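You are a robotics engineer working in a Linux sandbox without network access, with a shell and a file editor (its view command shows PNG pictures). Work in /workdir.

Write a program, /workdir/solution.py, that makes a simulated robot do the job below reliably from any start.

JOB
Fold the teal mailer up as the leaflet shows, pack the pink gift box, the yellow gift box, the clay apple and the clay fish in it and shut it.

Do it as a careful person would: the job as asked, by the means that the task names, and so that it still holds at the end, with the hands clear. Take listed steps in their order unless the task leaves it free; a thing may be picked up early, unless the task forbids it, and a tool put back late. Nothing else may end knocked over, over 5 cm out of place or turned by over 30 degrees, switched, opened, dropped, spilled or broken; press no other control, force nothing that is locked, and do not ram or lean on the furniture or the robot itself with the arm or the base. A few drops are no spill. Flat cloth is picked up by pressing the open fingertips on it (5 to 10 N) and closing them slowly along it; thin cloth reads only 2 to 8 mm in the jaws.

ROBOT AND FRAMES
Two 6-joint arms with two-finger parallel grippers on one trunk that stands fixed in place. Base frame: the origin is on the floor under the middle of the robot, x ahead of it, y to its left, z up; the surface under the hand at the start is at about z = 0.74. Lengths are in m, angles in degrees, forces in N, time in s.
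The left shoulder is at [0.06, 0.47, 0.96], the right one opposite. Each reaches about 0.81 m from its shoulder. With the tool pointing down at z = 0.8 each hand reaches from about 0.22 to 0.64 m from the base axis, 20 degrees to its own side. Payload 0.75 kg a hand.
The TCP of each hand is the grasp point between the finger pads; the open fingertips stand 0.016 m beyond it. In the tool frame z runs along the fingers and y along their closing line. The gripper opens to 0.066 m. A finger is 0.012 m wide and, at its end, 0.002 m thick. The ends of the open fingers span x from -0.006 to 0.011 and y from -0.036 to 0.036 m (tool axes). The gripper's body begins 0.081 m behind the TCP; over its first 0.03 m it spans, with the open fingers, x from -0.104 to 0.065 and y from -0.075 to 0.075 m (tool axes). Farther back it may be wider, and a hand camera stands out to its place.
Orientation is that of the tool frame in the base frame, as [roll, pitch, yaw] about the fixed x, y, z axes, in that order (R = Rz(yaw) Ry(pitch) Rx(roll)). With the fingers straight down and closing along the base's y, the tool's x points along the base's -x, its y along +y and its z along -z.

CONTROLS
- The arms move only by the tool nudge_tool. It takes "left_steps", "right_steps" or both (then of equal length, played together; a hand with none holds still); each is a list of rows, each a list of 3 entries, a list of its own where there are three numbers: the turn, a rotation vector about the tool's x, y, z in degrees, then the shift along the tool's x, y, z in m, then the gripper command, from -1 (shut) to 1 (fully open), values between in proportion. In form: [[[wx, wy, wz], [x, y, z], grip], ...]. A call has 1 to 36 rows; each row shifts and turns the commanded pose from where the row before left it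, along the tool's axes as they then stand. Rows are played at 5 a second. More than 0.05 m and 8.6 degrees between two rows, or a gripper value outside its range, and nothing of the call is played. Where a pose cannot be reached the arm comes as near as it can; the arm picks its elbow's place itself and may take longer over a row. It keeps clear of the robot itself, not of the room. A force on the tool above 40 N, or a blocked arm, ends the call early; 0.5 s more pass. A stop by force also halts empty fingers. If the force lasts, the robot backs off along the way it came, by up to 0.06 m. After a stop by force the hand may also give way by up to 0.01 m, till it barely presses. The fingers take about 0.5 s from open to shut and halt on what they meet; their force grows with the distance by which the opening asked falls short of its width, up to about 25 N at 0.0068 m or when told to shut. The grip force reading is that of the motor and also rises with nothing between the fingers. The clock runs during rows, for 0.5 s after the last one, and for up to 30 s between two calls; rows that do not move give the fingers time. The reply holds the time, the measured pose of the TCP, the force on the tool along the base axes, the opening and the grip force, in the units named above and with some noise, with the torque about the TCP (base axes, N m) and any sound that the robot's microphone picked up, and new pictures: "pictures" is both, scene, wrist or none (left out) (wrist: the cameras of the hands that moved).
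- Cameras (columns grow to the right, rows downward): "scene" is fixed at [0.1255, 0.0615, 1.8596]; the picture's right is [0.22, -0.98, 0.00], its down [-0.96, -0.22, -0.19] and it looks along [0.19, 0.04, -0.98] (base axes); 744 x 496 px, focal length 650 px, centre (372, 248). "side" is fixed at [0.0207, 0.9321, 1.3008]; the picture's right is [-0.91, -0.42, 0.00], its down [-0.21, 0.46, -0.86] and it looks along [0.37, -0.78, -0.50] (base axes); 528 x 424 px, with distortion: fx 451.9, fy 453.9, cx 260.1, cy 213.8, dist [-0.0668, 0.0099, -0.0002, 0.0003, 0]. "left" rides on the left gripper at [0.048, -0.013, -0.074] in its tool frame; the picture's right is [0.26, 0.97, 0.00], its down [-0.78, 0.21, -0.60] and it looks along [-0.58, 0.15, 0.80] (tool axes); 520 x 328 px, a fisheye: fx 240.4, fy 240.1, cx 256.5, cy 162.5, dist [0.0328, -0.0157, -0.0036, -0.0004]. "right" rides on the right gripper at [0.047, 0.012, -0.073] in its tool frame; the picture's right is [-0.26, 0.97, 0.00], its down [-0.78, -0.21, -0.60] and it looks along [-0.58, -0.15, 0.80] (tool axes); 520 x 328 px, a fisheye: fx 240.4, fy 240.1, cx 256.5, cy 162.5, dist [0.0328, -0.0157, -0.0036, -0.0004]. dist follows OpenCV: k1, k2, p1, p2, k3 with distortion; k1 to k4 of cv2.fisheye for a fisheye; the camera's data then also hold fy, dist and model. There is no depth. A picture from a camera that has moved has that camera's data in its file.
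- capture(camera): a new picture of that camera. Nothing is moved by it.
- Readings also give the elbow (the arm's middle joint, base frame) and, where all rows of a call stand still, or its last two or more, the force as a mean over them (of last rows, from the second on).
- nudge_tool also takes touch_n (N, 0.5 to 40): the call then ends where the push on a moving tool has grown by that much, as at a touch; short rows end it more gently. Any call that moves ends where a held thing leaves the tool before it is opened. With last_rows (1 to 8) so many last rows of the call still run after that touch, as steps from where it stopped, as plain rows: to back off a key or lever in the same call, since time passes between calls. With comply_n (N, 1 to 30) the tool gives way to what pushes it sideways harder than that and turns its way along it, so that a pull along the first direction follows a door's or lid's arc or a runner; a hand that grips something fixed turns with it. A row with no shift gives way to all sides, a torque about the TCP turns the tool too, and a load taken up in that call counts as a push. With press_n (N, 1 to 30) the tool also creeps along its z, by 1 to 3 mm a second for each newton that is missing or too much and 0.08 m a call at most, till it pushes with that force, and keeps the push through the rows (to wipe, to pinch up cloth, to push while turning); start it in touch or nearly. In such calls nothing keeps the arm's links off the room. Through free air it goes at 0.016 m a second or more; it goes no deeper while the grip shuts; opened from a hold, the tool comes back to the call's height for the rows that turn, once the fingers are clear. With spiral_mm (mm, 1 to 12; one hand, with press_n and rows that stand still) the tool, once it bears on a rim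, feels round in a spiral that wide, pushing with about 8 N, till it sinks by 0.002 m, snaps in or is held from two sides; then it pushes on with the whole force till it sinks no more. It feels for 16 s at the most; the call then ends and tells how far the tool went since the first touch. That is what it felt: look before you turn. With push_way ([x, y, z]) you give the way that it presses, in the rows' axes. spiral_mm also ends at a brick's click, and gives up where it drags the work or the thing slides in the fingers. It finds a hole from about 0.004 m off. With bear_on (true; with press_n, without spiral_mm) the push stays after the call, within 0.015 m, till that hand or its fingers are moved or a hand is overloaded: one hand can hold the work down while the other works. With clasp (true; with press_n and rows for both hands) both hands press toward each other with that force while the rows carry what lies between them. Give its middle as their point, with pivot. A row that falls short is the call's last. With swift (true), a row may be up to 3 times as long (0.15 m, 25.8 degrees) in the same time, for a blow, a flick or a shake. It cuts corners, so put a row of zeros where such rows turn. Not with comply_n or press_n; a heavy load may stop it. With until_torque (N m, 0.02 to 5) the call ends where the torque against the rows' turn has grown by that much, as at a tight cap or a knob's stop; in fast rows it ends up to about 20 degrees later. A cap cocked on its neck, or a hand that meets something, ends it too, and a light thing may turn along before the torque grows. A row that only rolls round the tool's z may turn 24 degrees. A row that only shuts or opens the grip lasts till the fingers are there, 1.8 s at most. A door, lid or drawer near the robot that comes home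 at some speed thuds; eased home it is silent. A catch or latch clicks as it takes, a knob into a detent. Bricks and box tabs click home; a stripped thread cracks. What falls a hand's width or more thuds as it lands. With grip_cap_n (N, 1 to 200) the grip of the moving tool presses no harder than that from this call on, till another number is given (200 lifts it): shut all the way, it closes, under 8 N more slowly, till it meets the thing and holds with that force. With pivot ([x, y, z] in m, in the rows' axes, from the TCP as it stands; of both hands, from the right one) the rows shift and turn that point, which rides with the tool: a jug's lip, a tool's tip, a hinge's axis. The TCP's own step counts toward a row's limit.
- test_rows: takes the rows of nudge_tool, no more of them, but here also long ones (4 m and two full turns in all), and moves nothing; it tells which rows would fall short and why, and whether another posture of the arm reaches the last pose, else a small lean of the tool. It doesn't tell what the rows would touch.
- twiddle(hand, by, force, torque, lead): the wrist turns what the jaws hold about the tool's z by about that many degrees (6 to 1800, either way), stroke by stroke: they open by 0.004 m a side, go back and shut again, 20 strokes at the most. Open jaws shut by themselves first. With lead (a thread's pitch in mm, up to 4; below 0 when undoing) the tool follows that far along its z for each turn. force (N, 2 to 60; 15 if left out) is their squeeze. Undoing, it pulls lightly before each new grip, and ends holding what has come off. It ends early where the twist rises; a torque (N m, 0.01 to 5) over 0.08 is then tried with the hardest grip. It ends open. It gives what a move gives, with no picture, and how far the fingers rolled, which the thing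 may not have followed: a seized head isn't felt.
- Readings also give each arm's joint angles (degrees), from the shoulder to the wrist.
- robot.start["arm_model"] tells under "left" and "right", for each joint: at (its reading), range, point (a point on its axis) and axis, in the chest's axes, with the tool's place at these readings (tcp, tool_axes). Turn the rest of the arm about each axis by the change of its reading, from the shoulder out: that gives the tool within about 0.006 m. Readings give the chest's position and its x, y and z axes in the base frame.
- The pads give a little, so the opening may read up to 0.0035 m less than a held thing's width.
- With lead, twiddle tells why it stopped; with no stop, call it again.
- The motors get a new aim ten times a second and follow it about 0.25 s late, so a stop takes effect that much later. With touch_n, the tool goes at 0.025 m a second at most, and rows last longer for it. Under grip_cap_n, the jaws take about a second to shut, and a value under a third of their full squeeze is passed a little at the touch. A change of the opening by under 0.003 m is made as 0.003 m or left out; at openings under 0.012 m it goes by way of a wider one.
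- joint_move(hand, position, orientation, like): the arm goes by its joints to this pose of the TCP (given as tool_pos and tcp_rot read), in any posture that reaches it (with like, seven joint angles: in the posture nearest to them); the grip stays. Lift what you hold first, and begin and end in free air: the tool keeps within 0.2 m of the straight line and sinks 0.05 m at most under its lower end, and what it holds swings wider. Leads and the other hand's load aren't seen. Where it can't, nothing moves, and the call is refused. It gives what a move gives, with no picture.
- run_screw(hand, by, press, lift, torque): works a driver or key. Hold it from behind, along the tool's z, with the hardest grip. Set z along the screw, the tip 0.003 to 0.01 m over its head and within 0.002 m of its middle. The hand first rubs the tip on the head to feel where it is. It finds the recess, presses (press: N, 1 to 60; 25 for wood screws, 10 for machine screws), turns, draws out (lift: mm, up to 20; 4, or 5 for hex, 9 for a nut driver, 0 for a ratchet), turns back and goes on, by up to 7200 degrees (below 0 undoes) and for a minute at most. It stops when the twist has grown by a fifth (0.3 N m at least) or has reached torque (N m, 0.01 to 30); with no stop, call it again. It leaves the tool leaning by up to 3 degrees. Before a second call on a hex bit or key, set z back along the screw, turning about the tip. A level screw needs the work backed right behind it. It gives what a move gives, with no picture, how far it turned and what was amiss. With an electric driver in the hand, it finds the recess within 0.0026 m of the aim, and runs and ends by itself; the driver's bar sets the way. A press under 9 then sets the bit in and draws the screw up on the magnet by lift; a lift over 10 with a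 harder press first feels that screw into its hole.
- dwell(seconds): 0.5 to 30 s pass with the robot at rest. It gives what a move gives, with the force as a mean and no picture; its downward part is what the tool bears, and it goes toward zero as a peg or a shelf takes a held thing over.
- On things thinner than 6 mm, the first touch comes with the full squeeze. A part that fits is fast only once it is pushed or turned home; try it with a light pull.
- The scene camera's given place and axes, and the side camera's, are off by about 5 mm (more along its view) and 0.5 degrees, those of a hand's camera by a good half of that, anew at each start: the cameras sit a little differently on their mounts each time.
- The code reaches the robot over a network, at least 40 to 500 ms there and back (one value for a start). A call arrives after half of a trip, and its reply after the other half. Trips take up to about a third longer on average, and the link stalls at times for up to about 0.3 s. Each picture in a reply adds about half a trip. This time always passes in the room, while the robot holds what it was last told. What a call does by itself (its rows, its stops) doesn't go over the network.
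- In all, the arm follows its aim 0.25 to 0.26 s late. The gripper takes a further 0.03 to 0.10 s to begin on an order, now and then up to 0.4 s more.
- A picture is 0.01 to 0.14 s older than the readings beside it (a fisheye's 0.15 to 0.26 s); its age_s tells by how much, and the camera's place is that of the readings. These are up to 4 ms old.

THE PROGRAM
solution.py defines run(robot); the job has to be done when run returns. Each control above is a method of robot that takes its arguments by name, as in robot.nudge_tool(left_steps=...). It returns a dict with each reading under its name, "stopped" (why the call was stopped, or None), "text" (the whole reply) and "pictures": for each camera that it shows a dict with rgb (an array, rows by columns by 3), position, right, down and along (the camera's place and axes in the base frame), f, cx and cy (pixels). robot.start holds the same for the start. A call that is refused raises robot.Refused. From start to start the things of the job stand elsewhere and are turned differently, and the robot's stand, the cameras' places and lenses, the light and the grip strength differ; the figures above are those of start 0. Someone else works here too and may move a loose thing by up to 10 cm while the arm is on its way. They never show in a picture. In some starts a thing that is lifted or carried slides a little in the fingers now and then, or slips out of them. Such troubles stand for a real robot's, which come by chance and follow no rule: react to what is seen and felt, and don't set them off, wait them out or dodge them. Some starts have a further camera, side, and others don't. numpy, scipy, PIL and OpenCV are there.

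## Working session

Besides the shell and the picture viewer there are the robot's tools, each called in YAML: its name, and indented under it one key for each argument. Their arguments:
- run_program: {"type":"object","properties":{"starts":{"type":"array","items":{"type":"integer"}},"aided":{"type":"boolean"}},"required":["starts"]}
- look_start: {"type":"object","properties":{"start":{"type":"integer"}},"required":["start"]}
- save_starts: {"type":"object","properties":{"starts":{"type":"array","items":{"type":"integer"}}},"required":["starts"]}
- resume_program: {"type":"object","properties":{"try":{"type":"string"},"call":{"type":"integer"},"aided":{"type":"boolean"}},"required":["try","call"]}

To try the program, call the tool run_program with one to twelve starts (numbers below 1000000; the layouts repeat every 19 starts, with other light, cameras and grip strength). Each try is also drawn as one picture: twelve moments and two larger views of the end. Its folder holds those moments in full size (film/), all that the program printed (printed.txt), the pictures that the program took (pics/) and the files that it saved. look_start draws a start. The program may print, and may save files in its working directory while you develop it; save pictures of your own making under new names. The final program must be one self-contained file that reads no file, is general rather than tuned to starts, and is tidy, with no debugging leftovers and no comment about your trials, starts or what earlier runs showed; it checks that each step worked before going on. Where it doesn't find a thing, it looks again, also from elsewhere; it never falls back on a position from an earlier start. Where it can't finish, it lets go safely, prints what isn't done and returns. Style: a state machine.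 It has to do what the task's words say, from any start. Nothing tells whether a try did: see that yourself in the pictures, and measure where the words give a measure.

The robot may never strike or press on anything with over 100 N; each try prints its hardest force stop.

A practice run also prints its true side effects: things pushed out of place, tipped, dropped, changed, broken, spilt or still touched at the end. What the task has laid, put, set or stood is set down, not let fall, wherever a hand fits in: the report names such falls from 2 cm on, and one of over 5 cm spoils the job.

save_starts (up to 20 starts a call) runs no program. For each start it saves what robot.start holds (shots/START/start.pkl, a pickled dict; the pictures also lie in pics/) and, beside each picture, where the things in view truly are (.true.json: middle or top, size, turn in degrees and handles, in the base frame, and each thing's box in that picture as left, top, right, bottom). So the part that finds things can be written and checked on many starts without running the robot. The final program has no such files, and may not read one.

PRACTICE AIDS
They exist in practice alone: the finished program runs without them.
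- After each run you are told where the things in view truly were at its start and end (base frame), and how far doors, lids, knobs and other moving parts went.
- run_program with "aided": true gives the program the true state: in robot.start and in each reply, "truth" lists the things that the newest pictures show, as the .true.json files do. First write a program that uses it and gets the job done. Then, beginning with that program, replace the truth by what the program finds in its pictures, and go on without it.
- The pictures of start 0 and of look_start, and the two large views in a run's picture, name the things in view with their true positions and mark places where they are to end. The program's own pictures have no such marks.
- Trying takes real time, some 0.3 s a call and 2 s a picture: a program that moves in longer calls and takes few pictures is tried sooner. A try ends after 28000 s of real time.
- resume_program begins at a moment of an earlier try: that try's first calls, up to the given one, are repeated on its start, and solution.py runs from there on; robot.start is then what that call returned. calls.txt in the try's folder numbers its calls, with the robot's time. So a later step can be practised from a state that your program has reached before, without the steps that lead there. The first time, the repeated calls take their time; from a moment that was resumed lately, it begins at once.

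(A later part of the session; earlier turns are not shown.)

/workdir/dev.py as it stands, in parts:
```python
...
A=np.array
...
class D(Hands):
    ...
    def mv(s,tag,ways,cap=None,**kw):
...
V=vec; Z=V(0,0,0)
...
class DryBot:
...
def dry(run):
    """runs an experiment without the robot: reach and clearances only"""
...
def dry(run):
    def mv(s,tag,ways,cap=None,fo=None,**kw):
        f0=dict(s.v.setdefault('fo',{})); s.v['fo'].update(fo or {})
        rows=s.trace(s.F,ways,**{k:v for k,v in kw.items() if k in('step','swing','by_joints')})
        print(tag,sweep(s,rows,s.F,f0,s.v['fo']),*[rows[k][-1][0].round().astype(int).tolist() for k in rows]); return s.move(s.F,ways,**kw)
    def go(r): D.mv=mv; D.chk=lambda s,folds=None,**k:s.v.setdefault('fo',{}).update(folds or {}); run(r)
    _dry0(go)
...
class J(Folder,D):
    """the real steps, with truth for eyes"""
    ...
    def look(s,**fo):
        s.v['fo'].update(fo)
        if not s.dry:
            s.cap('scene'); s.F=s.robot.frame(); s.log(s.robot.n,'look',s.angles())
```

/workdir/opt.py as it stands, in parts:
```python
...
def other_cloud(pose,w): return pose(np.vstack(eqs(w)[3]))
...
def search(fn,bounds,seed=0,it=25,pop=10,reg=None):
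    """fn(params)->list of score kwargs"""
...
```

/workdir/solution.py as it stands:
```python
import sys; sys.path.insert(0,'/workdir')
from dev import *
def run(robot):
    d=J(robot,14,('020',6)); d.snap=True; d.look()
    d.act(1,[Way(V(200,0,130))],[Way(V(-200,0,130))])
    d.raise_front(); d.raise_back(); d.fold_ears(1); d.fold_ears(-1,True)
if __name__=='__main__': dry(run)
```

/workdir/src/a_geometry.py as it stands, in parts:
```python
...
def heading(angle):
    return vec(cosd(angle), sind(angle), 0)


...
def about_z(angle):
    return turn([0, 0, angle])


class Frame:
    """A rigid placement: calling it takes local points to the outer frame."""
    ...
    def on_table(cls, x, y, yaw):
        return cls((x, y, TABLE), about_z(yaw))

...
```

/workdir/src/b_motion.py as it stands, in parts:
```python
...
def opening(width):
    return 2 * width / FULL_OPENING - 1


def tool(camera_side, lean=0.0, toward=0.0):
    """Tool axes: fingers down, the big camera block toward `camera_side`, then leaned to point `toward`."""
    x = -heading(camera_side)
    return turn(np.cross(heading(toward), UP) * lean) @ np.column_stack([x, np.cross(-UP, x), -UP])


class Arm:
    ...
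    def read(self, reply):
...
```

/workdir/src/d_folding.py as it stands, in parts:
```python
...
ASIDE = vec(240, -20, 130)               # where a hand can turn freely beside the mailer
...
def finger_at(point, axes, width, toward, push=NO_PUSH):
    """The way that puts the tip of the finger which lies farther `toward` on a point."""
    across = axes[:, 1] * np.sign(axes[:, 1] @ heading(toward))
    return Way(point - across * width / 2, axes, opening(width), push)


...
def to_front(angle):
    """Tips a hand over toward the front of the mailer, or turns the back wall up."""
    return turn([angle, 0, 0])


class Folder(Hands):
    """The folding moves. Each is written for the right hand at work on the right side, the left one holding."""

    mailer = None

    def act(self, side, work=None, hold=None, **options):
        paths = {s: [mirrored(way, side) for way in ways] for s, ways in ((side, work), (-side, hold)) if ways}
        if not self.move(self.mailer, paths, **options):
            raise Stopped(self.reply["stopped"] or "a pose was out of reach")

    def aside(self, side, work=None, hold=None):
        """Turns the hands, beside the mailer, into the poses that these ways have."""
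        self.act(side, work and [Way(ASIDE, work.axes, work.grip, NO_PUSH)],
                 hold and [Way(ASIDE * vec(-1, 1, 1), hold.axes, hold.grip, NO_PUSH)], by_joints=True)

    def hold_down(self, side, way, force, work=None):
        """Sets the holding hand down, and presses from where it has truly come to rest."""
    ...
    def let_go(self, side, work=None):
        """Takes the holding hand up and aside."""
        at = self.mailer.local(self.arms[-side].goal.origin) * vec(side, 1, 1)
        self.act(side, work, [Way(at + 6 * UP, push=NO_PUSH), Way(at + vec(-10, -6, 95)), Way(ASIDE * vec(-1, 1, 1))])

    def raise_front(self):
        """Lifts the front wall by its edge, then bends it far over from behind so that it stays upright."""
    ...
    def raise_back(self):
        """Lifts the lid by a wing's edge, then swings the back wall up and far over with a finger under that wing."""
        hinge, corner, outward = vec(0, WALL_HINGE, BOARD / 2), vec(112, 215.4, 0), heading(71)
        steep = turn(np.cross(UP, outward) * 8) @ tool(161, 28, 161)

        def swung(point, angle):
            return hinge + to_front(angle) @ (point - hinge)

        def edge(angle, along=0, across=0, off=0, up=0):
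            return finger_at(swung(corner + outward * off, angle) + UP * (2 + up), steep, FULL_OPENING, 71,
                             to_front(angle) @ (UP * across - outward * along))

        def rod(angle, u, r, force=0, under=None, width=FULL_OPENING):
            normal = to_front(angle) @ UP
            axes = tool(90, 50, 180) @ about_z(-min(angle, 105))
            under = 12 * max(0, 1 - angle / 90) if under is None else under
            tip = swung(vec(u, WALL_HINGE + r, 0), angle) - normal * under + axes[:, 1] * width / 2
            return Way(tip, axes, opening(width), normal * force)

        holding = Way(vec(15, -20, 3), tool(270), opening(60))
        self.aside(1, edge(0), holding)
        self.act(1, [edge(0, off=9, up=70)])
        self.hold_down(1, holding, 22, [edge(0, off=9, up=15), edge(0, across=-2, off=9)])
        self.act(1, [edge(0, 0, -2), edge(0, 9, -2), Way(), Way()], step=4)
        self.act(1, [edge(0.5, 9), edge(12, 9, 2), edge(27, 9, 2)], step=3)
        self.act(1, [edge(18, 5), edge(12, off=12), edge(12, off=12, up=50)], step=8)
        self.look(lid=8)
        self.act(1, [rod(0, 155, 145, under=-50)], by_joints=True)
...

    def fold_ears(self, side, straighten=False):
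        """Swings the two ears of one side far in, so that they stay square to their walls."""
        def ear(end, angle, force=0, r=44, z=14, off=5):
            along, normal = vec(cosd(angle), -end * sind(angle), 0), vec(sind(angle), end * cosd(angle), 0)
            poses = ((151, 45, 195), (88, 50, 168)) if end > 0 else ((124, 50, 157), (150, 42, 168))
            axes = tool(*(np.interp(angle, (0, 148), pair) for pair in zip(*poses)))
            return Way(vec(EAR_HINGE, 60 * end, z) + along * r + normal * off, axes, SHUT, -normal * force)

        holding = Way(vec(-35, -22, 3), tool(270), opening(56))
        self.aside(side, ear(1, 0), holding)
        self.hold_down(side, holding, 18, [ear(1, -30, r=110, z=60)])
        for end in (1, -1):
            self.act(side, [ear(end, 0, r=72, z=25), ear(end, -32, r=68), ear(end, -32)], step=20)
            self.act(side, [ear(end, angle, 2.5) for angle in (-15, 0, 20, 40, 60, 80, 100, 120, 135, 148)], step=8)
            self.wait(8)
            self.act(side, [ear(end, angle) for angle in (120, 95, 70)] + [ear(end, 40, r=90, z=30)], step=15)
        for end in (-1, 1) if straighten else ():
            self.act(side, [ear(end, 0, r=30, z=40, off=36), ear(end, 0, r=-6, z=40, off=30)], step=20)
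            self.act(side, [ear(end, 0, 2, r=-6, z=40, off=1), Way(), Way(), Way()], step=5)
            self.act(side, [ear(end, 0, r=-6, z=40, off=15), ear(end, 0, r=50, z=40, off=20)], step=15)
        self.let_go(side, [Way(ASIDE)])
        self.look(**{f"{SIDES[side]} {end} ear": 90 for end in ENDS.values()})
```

```bash
cd /workdir; cat runs/034*/solution.py; cut -c1-200 runs/034*/log.txt | head -40
```

```text
import sys; sys.path.insert(0,'/workdir')
from dev import *
def run(robot):
    d=D(robot,14,('033',92)); d.re(); d.v['fo']={'front':82,'lid':15,'back':78}
    for s in(1,-1):
        S=V(s,1,1)
        def ear(e,a,z=16,push=0,r=44):
            along=V(cosd(a),-e*sind(a),0); n=V(sind(a),e*cosd(a),0)
            o=[np.interp(a,[0,148],k) for k in (((151,88),(45,50),(195,168)) if e>0 else ((124,150),(50,42),(157,168)))]
            return Way(S*(V(90,63*e,z)+along*r+n*5),MR(s,tool(*o)),SHUT,-S*n*push)
        d.mv('a',{-s:[Way(S*V(-240,-30,130),MR(s,tool(270)),opening(56))],s:[ear(1,-12,100,r=130)]},by_joints=True)
        d.mv('b',{-s:[Way(S*V(-35,-22,100))]})
        d.mv('dn',{-s:[Way(S*V(-35,-22,20)),Way(S*V(-35,-22,3),push=V(0,0,-5))],s:[ear(1,-12,30,r=90),ear(1,-12)]},step=20)
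        d.press(-s,V(0,0,-18))
        for e in(1,-1):
            nm='%s %s ear'%(SIDES[s],ENDS[e])
            if e<0: d.mv('go',{s:[ear(e,20,30,r=75),ear(e,-10,20,r=66),ear(e,-12)]},step=25)
            for A_ in((0,20,40),(60,80),(100,120),(135,148)):
                d.mv('ear%d'%A_[-1],{s:[ear(e,a,push=2.5) for a in A_]},step=8,cap=SIDES[s] if A_[-1] in(40,148) else None,fo={nm:min(143,A_[-1])})
            d.hold(8)
            d.mv('back',{s:[ear(e,a) for a in(120,95,70)]},step=15,fo={nm:84})
            d.mv('back',{s:[ear(e,40,40,r=90)]},step=15,cap=SIDES[s])
        d.mv('up',{-s:[Way(S*V(-35,-22,100),push=Z),Way(S*V(-240,-30,130))],s:[Way(S*V(240,0,130))]},cap='scene'); d.re()
if __name__=='__main__': dry(run)
94 a L[-241,-29,129] e[-1,1,-1] F[-1,-1,-4] w56 R[215,93,98] e[-1,-1,-2] F[0,-2,-2] w0  
95 b L[-36,-22,98] e[-1,0,-2] F[-2,-2,0] w56  
96 dn L[-36,-21,4] e[-1,1,1] F[-2,-1,7] w56 R[131,75,14] e[-1,-2,-2] F[1,-4,-2] w0  
97 press L[-36,-21,4] e[0,0,0] F[1,1,17] w56  
98 ear40 R[123,37,16] e[-4,-1,0] F[-1,5,-2] w0 | M[371,0,741] y-90 t0 K=81 F=82 rbe=40 rw=2  
100 ear80 R[99,19,17] e[-4,-1,1] F[0,1,-2] w0  
101 ear120 R[71,22,18] e[-2,0,2] F[0,0,-1] w0  
102 ear148 R[56,39,16] e[1,3,0] F[0,2,-2] w0 | M[371,0,741] y-90 t0 K=75 F=82 L=17 rbe=158 rw=2  
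105 back R[109,23,17] e[-1,0,1] F[1,-2,0] w0  
106 back R[159,10,42] e[-3,1,2] F[-2,5,-1] w0 | M[371,0,741] y-90 t0 K=75 F=82 rbe=94 rw=2  
108 go R[133,-77,16] e[1,0,0] F[1,0,-2] w0  
109 ear40 R[127,-37,16] e[0,1,0] F[1,1,-2] w0 | M[371,0,741] y-90 t0 K=75 F=83 lbe=-1 rbe=94 rfe=44  
111 ear80 R[101,-22,16] e[-2,-2,0] F[2,-1,0] w0  
112 ear120 R[68,-27,17] e[-4,-5,1] F[0,0,0] w0  
113 ear148 R[55,-38,15] e[-1,-3,-1] F[0,3,-2] w0 | M[371,0,741] y-90 t0 K=75 F=74 lbe=-1 rbe=94 rfe=149  
116 back R[108,-21,18] e[-2,3,2] F[0,1,-1] w0  
117 back R[160,-7,42] e[-2,2,2] F[-1,1,0] w0 | M[371,0,741] y-90 t0 K=75 F=73 rbe=94 rfe=89 rw=2  
119 up L[-239,-28,132] e[1,2,2] F[3,3,0] w56 R[239,-3,132] e[-1,-3,2] F[1,-2,1] w0 | M[369,4,741] y-90 t0 lbe=-1 rw=2  
121 a R[241,-31,129] e[1,-1,-1] F[0,1,0] w56 L[-215,96,100] e[1,1,0] F[-1,-2,0] w0  
122 b R[36,-20,102] e[1,2,2] F[4,-2,1] w56  
123 dn R[36,-21,2] e[1,1,-1] F[-4,3,3] w56 L[-133,78,16] e[-1,1,0] F[-2,-3,0] w0  
124 press R[36,-21,1] e[0,0,0] F[-4,2,17] w56  
125 ear40 L[-124,37,17] e[3,-1,1] F[2,5,-3] w0 | M[369,4,741] y-90 t0 K=81 F=73 lbe=41 rbe=94 rfe=89  
127 ear80 L[-101,21,16] e[2,1,0] F[1,5,-4] w0  
128 ear120 L[-72,24,16] e[0,2,0] F[-1,-2,-1] w0  
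129 ear148 L[-56,40,17] e[-1,4,1] F[0,-1,-2] w0 | M[369,4,741] y-90 t0 K=76 F=73 lbe=153 rbe=94 rfe=89  
132 back L[-110,25,18] e[0,2,2] F[0,0,0] w0  
133 back L[-162,11,42] e[0,2,2] F[1,2,-3] w0 | M[369,4,741] y-90 t0 K=76 F=73 lbe=91 rbe=94 rfe=89  
135 go L[-133,-76,15] e[-1,1,-1] F[-1,-2,-1] w0  
136 ear40 L[-128,-37,15] e[-1,2,-1] F[-3,-3,-3] w0 | M[369,4,741] y-90 t0 K=76 F=81 lbe=91 lfe=39 rbe=94 rfe=89  
138 ear80 L[-102,-22,16] e[1,-1,0] F[-3,-3,0] w0  
139 ear120 L[-71,-26,15] e[1,-3,-1] F[-2,-2,-1] w0  
140 ear148 L[-56,-37,14] e[-1,-1,-2] F[-1,1,-3] w0 | M[369,4,741] y-90 t0 K=76 F=70 lbe=91 lfe=149 rbe=94 rfe=89  
143 back L[-109,-21,18] e[0,2,2] F[0,-1,-1] w0  
144 back L[-160,-6,43] e[2,3,3] F[2,2,-2] w0 | M[369,4,741] y-90 t0 K=76 F=70 lbe=91 lfe=89 rbe=94 rfe=89  
146 up R[239,-29,132] e[-1,1,2] F[-1,2,-2] w56 L[-240,0,134] e[0,0,4] F[-2,-3,2] w0 | M[368,2,741] y-90 t0 rbe=94 rfe=88 rw=1  
```

```bash
cd /workdir; cat > /tmp/t.py <<'E'
import sys; sys.path.insert(0,'/workdir')
from opt import *
M=Frame.on_table(378,0,-90)
fo={'front':88,'back':88,'lid':10,**{f'{a} {b} ear':90 for a in('left','right') for b in('front','back')}}
oth=other_cloud(Frame(V(-35,-22,3),tool(270)),56)
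for end,nm,x0 in((1,'back',(151,45,195)),(-1,'front',(124,50,157))):
    def fn(x):
        R=tool(*x)
        return [dict(M=M,side=1,tip=V(78,end*v,30),R=R,w=0,folds=fo,touch=(nm,),other=oth) for v in(85,64)]
    search(fn,[(x0[0]-70,x0[0]+70),(10,50),(x0[2]-60,x0[2]+60)],it=15,pop=8,reg=lambda x:((x-A(x0))**2).sum()*.01)
E
python3 /tmp/t.py
```

```text
best [209, 50, 217] 68.9
    3 [28, 64, 51, 50, 81, -107] {}
    27 [29, 59, 61, 51, 77, -110] {'fin+1/card': 0, 'rail/card': 8}
best [131, 24, 123] 174.3
    23 [65, 27, 113, -34, 22, 54] {'rail/stand': 17, 'fish/stand': 16}
    133 [62, 28, 111, -31, 22, 48] {'fin-1/card': -1, 'fin-1/touch': -12}
```

```bash
cd /workdir; python3 - <<'E'
p='src/d_folding.py'; s=open(p).read()
a=s.index("        for end in (-1, 1) if straighten"); b=s.index("        self.let_go(side, [Way(ASIDE)])\n        self.look(**{f\"{SIDES[side]} {end} ear\"")
s=s[:a]+s[b:]
s=s.replace(", straighten=False","").replace(", off=5):","):").replace("normal * off, axes","normal * 5, axes")
# shared rod pose
a=s.index("        def rod(angle"); b=s.index("        holding = Way(vec(15, -20, 3)")
s=s[:a]+s[b:]
s=s.replace('''        hinge, corner, outward = vec(0, WALL_HINGE, BOARD / 2), vec(112, 215.4, 0), heading(71)
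''','''        corner, outward = vec(112, 215.4, 0), heading(71)
''').replace('''        def swung(point, angle):
            return hinge + to_front(angle) @ (point - hinge)

''','')
s=s.replace('''class Folder(Hands):''','''def swung(point, angle):
    """Where a point of the flat lid goes as the back wall turns up."""
    hinge = vec(0, WALL_HINGE, BOARD / 2)
    return hinge + to_front(angle) @ (point - hinge)


def rod(angle, u, r, force=0, under=None, width=FULL_OPENING):
    """The way that lays one finger behind the wing, `r` from the back wall's hinge."""
    normal = to_front(angle) @ UP
    axes = tool(90, 50, 180) @ about_z(-min(angle, 105))
    under = 12 * max(0, 1 - angle / 90) if under is None else under
    tip = swung(vec(u, WALL_HINGE + r, 0), angle) - normal * under + axes[:, 1] * width / 2
    return Way(tip, axes, opening(width), normal * force)


class Folder(Hands):''')
s+='''
    def straighten_walls(self, side):
        """Nudges the back and the front wall upright: their creases stay where they are left within some degrees."""
        def front(v, z, force=0):
            return finger_at(vec(45, v, z), to_front(10) @ tool(180, 30, 180), 50, 270, vec(0, force, 0))

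        holding = Way(vec(-35, -22, 3), tool(270), opening(56))
        self.aside(side, rod(65, 170, 95), holding)
        self.hold_down(side, holding, 12, [rod(65, 170, 95), rod(65, 108, 95)])
        self.act(side, [rod(80, 108, 95), rod(95, 108, 95, 1), Way(), Way(), Way()], step=7)
        self.act(side, [rod(75, 108, 95), rod(75, 170, 95), front(-88, 110), front(-88, 42)], step=20)
        self.act(side, [front(-60, 42, 2), Way(), Way(), Way()], step=6)
        self.let_go(side, [front(-78, 42), front(-78, 110), Way(ASIDE)])
        self.look(front=87, back=87)
'''
open(p,'w').write(s)
E
cat > solution.py <<'E'
import sys; sys.path.insert(0,'/workdir')
from dev import *
def run(robot):
    d=J(robot,14,('020',6)); d.snap=True; d.look()
    d.act(1,[Way(V(200,0,130))],[Way(V(-200,0,130))])
    R={s:tool(90,25,90+90*s) for s in SIDES}
    d.mv('over',{s:[Way(V(s*125,10,100),R[s],SHUT)] for s in SIDES},by_joints=True)
    d.mv('dn',{s:[Way(V(s*125,10,15)),Way(V(s*125,10,3),push=V(0,0,-5))] for s in SIDES},step=15)
    d.F=Frame.on_table(381,0,-90)
    d.mv('drag',{s:[Way(V(s*125,10,3),R[s],push=V(0,3,-5))] for s in SIDES},step=5)
    d.mv('up',{s:[Way(V(s*125,10,90),push=Z),Way(V(s*240,-20,130))] for s in SIDES}); d.look()
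    if d.dry: d.F=Frame.on_table(378,0,-90)
    d.raise_front(); d.raise_back(); d.fold_ears(1); d.fold_ears(-1); d.straighten_walls(1)
if __name__=='__main__': dry(run)
E
./dr 220
```

```text
dn R.fin+1/ro:-0@7 R.fin-1/ro:-0@7 L.fin+1/lo:-0@7 [8] [39, 36, 104, 41, 31, 4] [38, 34, 108, 43, 29, 2]
drag R.fin-1/ro:-1@3 L.fin+1/lo:-1@3 R.fin+1/ro:-0@0 [5] [37, 36, 104, 41, 31, 4] [37, 36, 104, 41, 31, 4]
up R.fin+1/ro:-0@0 R.fin-1/ro:-0@0 L.fin+1/lo:-0@0 [9] [25, 7, 121, 32, 46, 3] [25, 7, 121, 32, 46, 3]
hold_down:68 R.rail2/stand:6@5 R.rail/stand:7@4 [6] [67, 43, 84, -10, 50, -17] [44, 49, 83, 59, 33, -93]
hold_down:71 R.rail2/stand:6@0 R.rail/stand:7@0 [4] [44, 49, 83, 59, 33, -93]
raise_fro:97 R.fin+1/F:-1@7 R.rail2/stand:6@0 R.rail/stand:7@0 [8] [66, 44, 83, -9, 51, -19] [44, 49, 83, 59, 33, -93]
raise_fro:99 R.fin+1/F:-1@1 [26] [64, 40, 80, -9, 56, -21]
raise_fro:102 R.fin+1/F:-3@5 [20] [54, 31, 108, 62, 15, -96]
raise_bac:123 R.fin-1/rw:-2@4 [7] [28, 60, 55, 31, 53, -57]
raise_bac:124 R.fin-1/rw:-2@1 [27] [29, 49, 61, 29, 57, -53]
raise_bac:129 R.fin-1/rw:-5@5 R.fin+1/hand:5@35 R.joint/1:5@4 [37] [30, 28, 108, 76, 43, -117]
raise_bac:131 R.fin+1/hand:5@1 [15] [20, 42, 89, 66, 52, -60]
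raise_bac:137 R.fin+1/rfe:-7@33 R.fin-1/rw:-7@3 [34] [38, 30, 121, 99, 38, -156]
raise_bac:141 R.fin+1/rfe:-7@0 [19] [21, 27, 110, 72, 49, -111]
fold_ears:159 R.fin+1/rbe:-6@5 R.fin-1/rbe:-5@6 R.rail/L:5@20 R.rail2/rw:6@20 [21] [38, 41, 106, 107, 31, -57]
fold_ears:161 R.rail/L:5@0 R.rail2/rw:6@0 [11] [24, 34, 113, 74, 46, -81]
fold_ears:158 R.fish/stand:-4@7 R.rail/stand:-2@7 [10] [49, 30, 140, 159, 40, -142]
fold_ears:159 R.fin+1/rfe:-11@20 R.fin-1/rfe:-4@5 R.fish/rfe:-0@20 R.root+1/rfe:3@19 [21] [47, 35, 114, 107, 21, -114]
fold_ears:161 R.fin+1/rfe:-11@0 R.fish/rfe:-0@0 R.root+1/rfe:3@0 [11] [31, 28, 131, 123, 33, -127]
fold_ears:159 L.fin-1/lbe:-6@5 L.fin+1/lbe:-5@6 L.rail/lw:5@20 L.rail2/lw:6@20 [21] [38, 41, 106, 107, 31, -57]
fold_ears:161 L.rail/lw:5@0 L.rail2/lw:6@0 [11] [24, 34, 113, 74, 46, -81]
fold_ears:158 L.fish/stand:-4@7 L.rail/stand:-2@7 [10] [49, 30, 140, 159, 40, -142]
fold_ears:159 L.fin-1/lfe:-11@20 L.fin+1/lfe:-4@5 L.fish/lfe:-0@20 L.root-1/lfe:3@19 [21] [47, 35, 114, 107, 21, -114]
fold_ears:161 L.fin-1/lfe:-11@0 L.fish/lfe:-0@0 L.root-1/lfe:3@0 [11] [31, 28, 131, 123, 33, -127]
hold_down:68 R.fin+1/rw:-1@11 [12] [28, 34, 97, 70, 46, -88] [56, 49, 71, 0, 60, -124]
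hold_down:71 R.fin+1/rw:-1@0 [4] [56, 49, 71, 0, 60, -124]
straighte:173 R.fin-1/rw:-7@9 R.fin+1/rw:-1@0 [13] [30, 27, 111, 78, 43, -127]
straighte:174 R.fin-1/rw:-7@0 R.fin-1/hand:-2@17 [21] [55, 28, 111, 41, 14, -75]
straighte:175 R.fin+1/F:-2@5 R.fin-1/hand:7@0 [9] [52, 30, 107, 40, 17, -76]
let_go:76 R.fin+1/F:-2@0 [12] [25, 2, 130, 45, 34, -102] [38, 11, 110, 0, 59, -142]
```

```bash
cd /workdir; python3 - <<'E'
p='src/d_folding.py'; s=open(p).read()
s=s.replace('''        holding = Way(vec(-35, -22, 3), tool(270), opening(56))
        self.aside(side, rod(65''','''        holding = Way(vec(-46, -22, 3), tool(270), opening(26))
        self.aside(side, rod(65''').replace("[rod(65, 170, 95), rod(65, 108, 95)]","[rod(72, 170, 95), rod(72, 108, 95)]").replace("rod(65, 170","rod(72, 170").replace("front(-88, 110)","front(-88, 85)").replace("front(-78, 110)","front(-78, 85)")
s=s.replace("((124, 50, 157), (150, 42, 168))","((124, 48, 163), (150, 42, 168))")
open(p,'w').write(s)
E
./dr 220 | grep -E 'stand|hand|straigh'
```

```text
hold_down:68 R.rail2/stand:6@5 R.rail/stand:7@4 [6] [67, 43, 84, -10, 50, -17] [44, 49, 83, 59, 33, -93]
hold_down:71 R.rail2/stand:6@0 R.rail/stand:7@0 [4] [44, 49, 83, 59, 33, -93]
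raise_fro:97 R.fin+1/F:-1@7 R.rail2/stand:6@0 R.rail/stand:7@0 [8] [66, 44, 83, -9, 51, -19] [44, 49, 83, 59, 33, -93]
raise_bac:129 R.fin-1/rw:-5@5 R.fin+1/hand:5@35 R.joint/1:5@4 [37] [30, 28, 108, 76, 43, -117]
raise_bac:131 R.fin+1/hand:5@1 [15] [20, 42, 89, 66, 52, -60]
fold_ears:158 R.fish/stand:3@7 R.rail/stand:6@7 [10] [46, 29, 138, 146, 37, -131]
fold_ears:158 L.fish/stand:3@7 L.rail/stand:6@7 [10] [46, 29, 138, 146, 37, -131]
straighte:173 R.fin-1/rw:-7@10 [11] [30, 27, 111, 78, 43, -127]
straighte:174 R.fin-1/rw:-7@0 [20] [55, 28, 111, 41, 14, -75]
straighte:175 R.fin+1/F:-2@5 [9] [52, 30, 107, 40, 17, -76]
```

resume_program:
  try: "020_start14"
  call: 6
  aided: true

```text
start 14: the program ran to its end; ended at 328 s after 117 calls; force stops 0; side effects: none; picture: runs/041_start14/film.png
truly, at the start (base frame, m): teal mailer middle [0.339, 0.064, 0.741], turned -83.0 degrees; pink gift box middle [0.525, -0.199, 0.749], turned 72.0 degrees; teal mailer inside top [0.343, 0.064, 0.743], turned -83.0 degrees; yellow gift box middle [0.371, -0.387, 0.749], turned -4.0 degrees; clay apple middle [0.308, 0.327, 0.749], turned -77.0 degrees; clay fish middle [0.536, 0.374, 0.75], turned 1.0 degrees; teal mailer left back ear middle [0.413, 0.189, 0.741], turned to 0.0 degrees (shut 90.0, open 0.0); teal mailer left inner wall middle [0.318, 0.251, 0.741], turned to 0.0 degrees (shut 90.0, open 0.0); teal mailer left wall top middle [0.321, 0.219, 0.741], turned to 0.0 degrees (shut 90.0, open 0.0); teal mailer left outer wall middle [0.325, 0.186, 0.741], turned to -0.0 degrees (shut 90.0, open 0.0); teal mailer left lid wing middle [0.503, 0.187, 0.741], turned to 0.0 degrees (shut 90.0, open 0.0); teal mailer right front ear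 middle [0.266, -0.062, 0.741], turned to -0.0 degrees (shut 90.0, open 0.0); teal mailer right outer wall middle [0.353, -0.059, 0.741], turned to -0.0 degrees (shut 90.0, open 0.0); teal mailer right wall top middle [0.357, -0.091, 0.741], turned to 0.0 degrees (shut 90.0, open 0.0); teal mailer back wall middle [0.427, 0.074, 0.741], turned to -0.0 degrees (shut 90.0, open 0.0); teal mailer right inner wall middle [0.36, -0.123, 0.741], turned to 0.0 degrees (shut 90.0, open 0.0)
truly, at the end (base frame, m): teal mailer middle [0.395, 0.0, 0.75], turned -90.0 degrees; pink gift box middle [0.525, -0.199, 0.749], turned 72.0 degrees; teal mailer inside top [0.399, 0.0, 0.751], turned -90.0 degrees; yellow gift box middle [0.371, -0.387, 0.749], turned -4.0 degrees; clay apple middle [0.308, 0.327, 0.749], turned -77.0 degrees; clay fish middle [0.536, 0.374, 0.75], turned 1.0 degrees; teal mailer left inner wall middle [0.394, 0.189, 0.751], turned to -0.0 degrees (shut 90.0, open 0.0); teal mailer right inner wall middle [0.395, -0.188, 0.75], turned to -0.0 degrees (shut 90.0, open 0.0); teal mailer left wall top middle [0.394, 0.156, 0.75], turned to 0.4 degrees (shut 90.0, open 0.0); teal mailer right wall top middle [0.395, -0.155, 0.75], turned to 0.0 degrees (shut 90.0, open 0.0); teal mailer left front ear middle [0.363, 0.091, 0.786], turned to 88.1 degrees (shut 90.0, open 0.0); teal mailer left outer wall middle [0.394, 0.123, 0.75], turned to 0.1 degrees (shut 90.0, open 0.0); teal mailer right outer wall middle [0.395, -0.123, 0.75], turned to 0.1 degrees (shut 90.0, open 0.0); teal mailer right front ear middle [0.364, -0.089, 0.786], turned to 90.2 degrees (shut 90.0, open 0.0); teal mailer left back ear middle [0.481, 0.117, 0.742], turned to -0.0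 degrees (shut 90.0, open 0.0); teal mailer right back ear middle [0.482, -0.115, 0.742], turned to 0.0 degrees (shut 90.0, open 0.0)
truly, parts that move: teal mailer left back ear turns from 90 (shut) to 0 (open) degrees: 0 at the start, -0.5 to 0.1 on the way, -0 at the end; teal mailer left inner wall turns from 90 (shut) to 0 (open) degrees: 0 at the start, 0 to 0 on the way, -0 at the end; teal mailer left wall top turns from 90 (shut) to 0 (open) degrees: 0 at the start, 0 to 0.4 on the way, 0.4 at the end; teal mailer left outer wall turns from 90 (shut) to 0 (open) degrees: -0 at the start, -0 to 0.2 on the way, 0.1 at the end; teal mailer left lid wing turns from 90 (shut) to 0 (open) degrees: 0 at the start, 0 to 0 on the way, 0 at the end; teal mailer right front ear turns from 90 (shut) to 0 (open) degrees: -0 at the start, -10.2 to 151.7 on the way, 90.2 at the end; teal mailer right outer wall turns from 90 (shut) to 0 (open) degrees: -0 at the start, -0 to 0.3 on the way, 0.1 at the end; teal mailer right wall top turns from 90 (shut) to 0 (open) degrees: 0 at the start, 0 to 0.1 on the way, 0 at the end
```

```bash
cd /workdir; ./lg "" 200 | grep -E '\||look|STOP|runs|Err'
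```

```text
/workdir/runs/041_start14
7 look M[369, 8, 742] y-89 t0 
8 run:5 R[199,1,132] e[-1,1,2] F[-2,5,0] w0 L[-198,0,134] e[2,0,4] F[1,1,0] w0 | M[369,8,742] y-89 t0   
14 look M[383, 1, 742] y-90 t0 
16 raise_fro:95 R[24,-94,75] e[0,1,0] F[2,0,0] w66 | M[383,1,742] y-90 t0   
21 raise_fro:97 R[27,-84,3] e[3,0,-1] F[9,-18,3] w66 L[5,36,7] e[-1,0,0] F[2,11,25] w29 | M[385,-2,741] y-89 t0   
23 raise_fro:99 R[27,-75,35] e[3,-4,-7] F[-4,-11,4] w66 | M[385,-2,741] y-89 t0 F=33  
25 raise_fro:100 R[23,-90,27] e[-1,2,0] F[0,0,-2] w66 L[5,38,8] e[-1,2,0] F[2,2,18] w28 | M[388,-1,741] y-89 t0 F=13  
27 look M[388, -1, 741] y-89 t0 F=13
28 raise_fro:102 R[19,-52,48] e[-5,-4,1] F[1,-7,0] w27 | M[394,2,741] y-89 t0 F=79  
30 raise_fro:104 R[19,-13,34] e[-5,-4,3] F[2,-5,6] w27 | M[395,2,741] y-89 t0 F=139 lfe=-10 rfe=-10  
33 raise_fro:106 R[20,-68,48] e[-4,2,3] F[-4,3,0] w26 | M[395,2,741] y-89 t0 F=83  
36 look M[394, 2, 742] y-89 t0 
38 raise_bac:121 R[104,192,70] e[0,-1,-6] F[5,-10,0] w64 | M[394,2,742] y-89 t0   
43 raise_bac:123 R[97,185,7] e[-4,0,0] F[-2,19,4] w66 | M[394,1,741] y-89 t0 F=83  
45 raise_bac:124 R[98,167,74] e[-3,-2,-4] F[0,13,2] w66 | M[394,1,741] y-90 t0 K=12 F=83 L=18 rw=9  
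47 raise_bac:125 R[103,193,82] e[-2,1,-10] F[-6,12,-2] w66 | M[393,1,741] y-90 t0 F=83 L=3 rw=1  
49 look M[394, 1, 741] y-90 t0 F=83 L=3 rw=1
50 raise_bac:127 R[131,204,68] e[-3,0,-7] F[3,-8,-1] w66 | M[394,1,741] y-90 t0 F=83 L=3 rw=1  
52 raise_bac:128 R[121,206,26] e[-3,2,-1] F[3,-7,2] w66 | M[394,1,741] y-90 t0 F=83 L=3 rw=1  
55 raise_bac:129 R[100,25,97] e[-7,-6,-1] F[0,-2,0] w66 | M[391,0,741] y-90 t0 K=7 F=83 rw=29  
57 raise_bac:131 R[139,124,68] e[-3,1,-1] F[-1,3,-1] w66 | M[391,0,741] y-90 t0 K=7 F=83 rw=29  
60 look M[392, 1, 750] y-91 t8 K=8 L=3 rw=29
65 raise_bac:137 R[90,-52,38] e[-3,-11,-7] F[1,1,-1] w37 | M[391,1,742] y-91 t0 F=68 rfe=-5  
68 raise_bac:141 R[162,49,98] e[-4,-1,-1] F[0,-1,-1] w66 | M[391,1,742] y-91 t0 rfe=-1  
71 look M[391, 1, 742] y-91 t0 rfe=-1
76 fold_ears:158 R[119,87,15] e[-6,0,1] F[-1,1,-1] w0 | M[392,-1,741] y-91 t0 K=8 F=68 rw=29  
78 fold_ears:159 R[55,38,17] e[0,5,3] F[0,1,0] w0 | M[392,-1,741] y-91 t0 K=8 F=68 rfe=-1  
81 fold_ears:161 R[157,6,31] e[-5,0,1] F[-2,3,-2] w0 | M[392,-1,741] y-91 t0 K=8 F=68 rfe=-1  
83 fold_ears:158 R[124,-88,14] e[-1,-1,0] F[3,-1,-1] w0 | M[392,-1,741] y-91 t0 K=8 F=69  
85 fold_ears:159 R[52,-35,13] e[-3,-3,-1] F[2,1,0] w0 | M[392,-1,741] y-91 t0 K=8 F=69 rfe=152  
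88 fold_ears:161 R[159,-4,33] e[-3,2,3] F[0,1,-2] w0 | M[392,-1,741] y-91 t0 K=8 F=69 rfe=90  
91 look M[392, 0, 750] y-91 t8 rfe=90
96 fold_ears:158 L[-123,87,14] e[2,-1,0] F[-3,-7,0] w0 | M[392,0,741] y-91 t0 K=8 F=69 rfe=90  
98 fold_ears:159 L[-57,37,15] e[-2,5,1] F[1,1,-3] w0 | M[392,0,741] y-91 t0 K=8 F=69 rfe=90  
101 fold_ears:161 L[-162,6,31] e[0,0,1] F[0,0,-2] w0 | M[392,0,741] y-91 t0 K=8 F=69 rfe=90  
103 fold_ears:158 L[-125,-84,15] e[-1,3,1] F[-1,-1,1] w0 | M[392,0,741] y-91 t0 K=8 F=69 rfe=90  
105 fold_ears:159 L[-56,-35,11] e[-1,-3,-3] F[-2,0,-2] w0 | M[392,0,741] y-91 t0 K=8 F=72 lfe=148 rfe=90  
108 fold_ears:161 L[-160,-4,33] e[2,2,3] F[-1,1,0] w0 | M[392,0,741] y-91 t0 K=8 F=72 lfe=88 rfe=90  
111 look M[393, 0, 750] y-91 t8 lfe=88 rfe=90
116 straighte:173 R[104,20,96] e[-6,0,2] F[-3,3,0] w65 | M[392,0,741] y-91 t0 K=8 F=72 lfe=88 rfe=90  
118 straighte:174 R[44,-63,47] e[-1,1,1] F[1,-2,-2] w50 | M[392,0,741] y-91 t0 K=8 F=72 lfe=88 rfe=90  
120 straighte:175 R[43,-37,46] e[-2,-1,0] F[-1,-2,0] w50 | M[394,0,741] y-90 t0 K=8 F=92 lfe=88 rfe=90  
123 look M[395, 0, 750] y-90 t8 lfe=88 rfe=90
```

```bash
cd /workdir; cat runs/030*/solution.py | tail -22; ./lg 030 200 | grep '|'; ./lg 041 200 | sed -n '/^49 /,/^60 /p'; ls runs/041*/pics | grep png | tr '\n' ' '; ./pv right 3 1 041 9 14
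```

```text
import sys; sys.path.insert(0,'/workdir')
from dev import *
def run(robot):
    d=D(robot,14,('029',43)); d.re(); d.v['fo']={'front':83,'lid':14}
    H=V(0,59,1.5); at=lambda a,p:H+turn([a,0,0])@(p-H)
    R0=tool(90,50,180); y0=trailing(R0,180)@R0
    def rod(a,u,r,under,push=0):
        R=R0@turn([0,0,-min(a,95)]); n=turn([a,0,0])@UP
        return Way(at(a,V(u,59+r,0))-n*under+R@y0,R,OPEN,n*push)
    RH=tool(270)
    d.mv('up',{-1:[Way(V(33,5,90),push=Z)],1:[Way(V(140,200,110))]})
    d.mv('a',{-1:[Way(V(10,-20,90),RH,OPEN)],1:[rod(0,150,120,-50)]},by_joints=True)
    d.mv('dn',{-1:[Way(V(10,-20,20)),Way(V(10,-20,3),push=V(0,0,-22))],1:[rod(0,150,120,-15),rod(0,145,120,-2)]},step=20); d.chk()
    d.mv('in',{1:[rod(0,118,120,-2)]},step=5,cap='right'); d.chk()
    for A_ in((8,16,25),(35,45),(60,75),(85,92)):
        d.mv('arc%d'%A_[-1],{1:[rod(a,118,120,12*max(0,1-a/90),2.5) for a in A_]},step=6,cap='right'); d.chk({'back':A_[-1]-10,'lid':20})
    d.mv('back',{1:[rod(a,118,120,12*max(0,1-a/90)) for a in(80,70,55)]+[rod(50,160,120,8)]},step=12,cap='right side'); d.chk({'back':45,'lid':14})
if __name__=='__main__': dry(run)
47 in R[102,186,31] e[5,7,4] F[3,-3,5] w65 | M[335,6,741] y-89 t0 F=82 L=14 rw=1  
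49 arc25 R[98,158,63] e[-1,0,-3] F[-1,4,-4] w66 | M[335,5,741] y-89 t0 K=8 F=82 L=22 rw=9  
51 arc45 R[103,127,95] e[0,1,-4] F[-1,4,-4] w66 | M[335,5,741] y-89 t0 K=20 F=82 L=29 rw=15  
53 arc75 R[112,62,123] e[0,0,0] F[0,1,-1] w66 | M[335,5,741] y-89 t0 K=52 F=82 L=31 rw=12  
55 arc92 R[118,25,122] e[-1,1,2] F[-1,4,-2] w66 | M[335,5,741] y-89 t0 K=70 F=82 L=31 rw=10  
57 back R[147,119,103] e[1,1,-1] F[0,2,-1] w66 | M[335,5,741] y-89 t0 K=30 F=82 rw=1  
49 look M[394, 1, 741] y-90 t0 F=83 L=3 rw=1
50 raise_bac:127 R[131,204,68] e[-3,0,-7] F[3,-8,-1] w66 | M[394,1,741] y-90 t0 F=83 L=3 rw=1  
52 raise_bac:128 R[121,206,26] e[-3,2,-1] F[3,-7,2] w66 | M[394,1,741] y-90 t0 F=83 L=3 rw=1  
55 raise_bac:129 R[100,25,97] e[-7,-6,-1] F[0,-2,0] w66 | M[391,0,741] y-90 t0 K=7 F=83 rw=29  
57 raise_bac:131 R[139,124,68] e[-3,1,-1] F[-1,3,-1] w66 | M[391,0,741] y-90 t0 K=7 F=83 rw=29  
59 let_go:76 L[-239,-16,133] e[1,4,3] F[4,5,1] w61  
60 look M[392, 1, 750] y-91 t8 K=8 L=3 rw=29
008_scene.png 009_scene.png 011_right.png 017_scene.png 021_right.png 028_right.png 031_right.png 033_right.png 034_scene.png 037_right.png 039_right.png 043_right.png 046_scene.png 050_right.png 056_right.png 059_right.png 061_right.png 062_scene.png 064_right.png 067_right.png 071_right.png 073_right.png 076_scene.png 084_right.png 088_right.png 090_scene.png 097_right.png 100_right.png 104_right.png 106_right.png 108_right.png 112_right.png 114_scene.png 121_left.png 123_left.png 127_left.png 129_left.png 131_left.png 135_left.png 137_scene.png 144_right.png 146_right.png 148_right.png 150_scene.png 
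```

View /workdir/view/right.png

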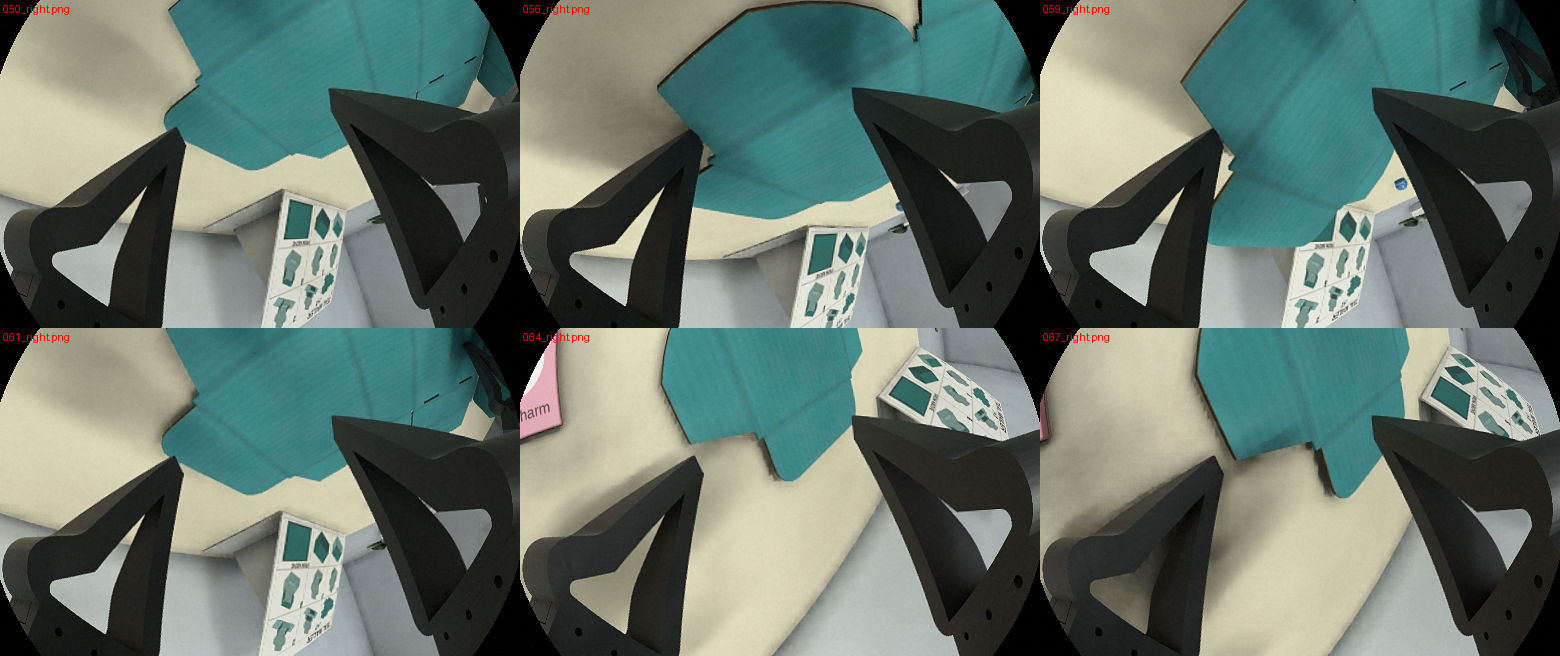

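```bash
cd /workdir; cat runs/031*/solution.py | tail -22; ./lg 031 200 | grep '|'; ./pv side 2 1 031 1
```

```text
import sys; sys.path.insert(0,'/workdir')
from dev import *
def run(robot):
    d=D(robot,14,('030',59)); d.re(); d.v['fo']={'front':83,'lid':14,'back':30}
    H=V(0,59,1.5); at=lambda a,p:H+turn([a,0,0])@(p-H)
    R0=tool(90,50,180); y0=trailing(R0,180)@R0
    def rod(a,u,r,under,push=0):
        R=R0@turn([0,0,-min(a,100)]); n=turn([a,0,0])@UP
        return Way(at(a,V(u,59+r,0))-n*under+R@y0,R,OPEN,n*push)
    RH=tool(0,50,0)
    d.mv('up',{-1:[Way(V(10,-20,100),push=Z)]})
    d.mv('a',{-1:[Way(V(-138,-12,100),RH,OPEN)],1:[rod(30,160,130,12)]},by_joints=True)
    d.mv('dn',{-1:[Way(V(-138,-12,20)),Way(V(-138,-12,7),push=V(0,0,-26))],1:[rod(30,118,130,12)]},step=20); d.chk()
    for A_,u in(((45,60,75),118),((90,105),105),((120,135),95),((145,),95),((153,),95)):
        d.mv('arc%d'%A_[-1],{1:[rod(a,u,130,12*max(0,1-a/90),2.5) for a in A_]},step=6,cap='right side'); d.chk({'back':A_[-1]-16,'lid':30})
    d.hold(15)
    d.mv('back',{1:[rod(a,u,130,0) for a,u in((135,95),(120,100),(100,110),(85,118))]+[rod(80,170,130,8)]},step=12,cap='right side'); d.chk({'back':80,'lid':14})
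if __name__=='__main__': dry(run)
63 arc75 R[110,62,134] e[-3,-2,1] F[0,1,-1] w66 | M[334,9,743] y-89 t1 lo=1 L=22 rw=7  
66 arc105 R[109,-4,126] e[0,2,3] F[0,6,0] w66 | M[334,9,745] y-89 t2 lo=2 rw=9  
69 arc135 R[98,-65,91] e[0,0,1] F[-1,2,-1] w66 | M[334,9,742] y-89 t0 lbe=-1 rw=4  
72 arc145 R[99,-81,73] e[0,-2,0] F[0,2,-2] w66 | M[334,9,741] y-89 t0 lbe=-9 rw=4  
75 arc153 R[99,-88,59] e[0,0,1] F[2,0,1] w66 | M[334,9,741] y-89 t0 lbe=-11 rw=6  
79 back R[166,56,133] e[0,-2,1] F[2,-4,0] w66 | M[333,8,741] y-89 t0 F=82 lbe=-1 rbe=-1 rw=2  
```

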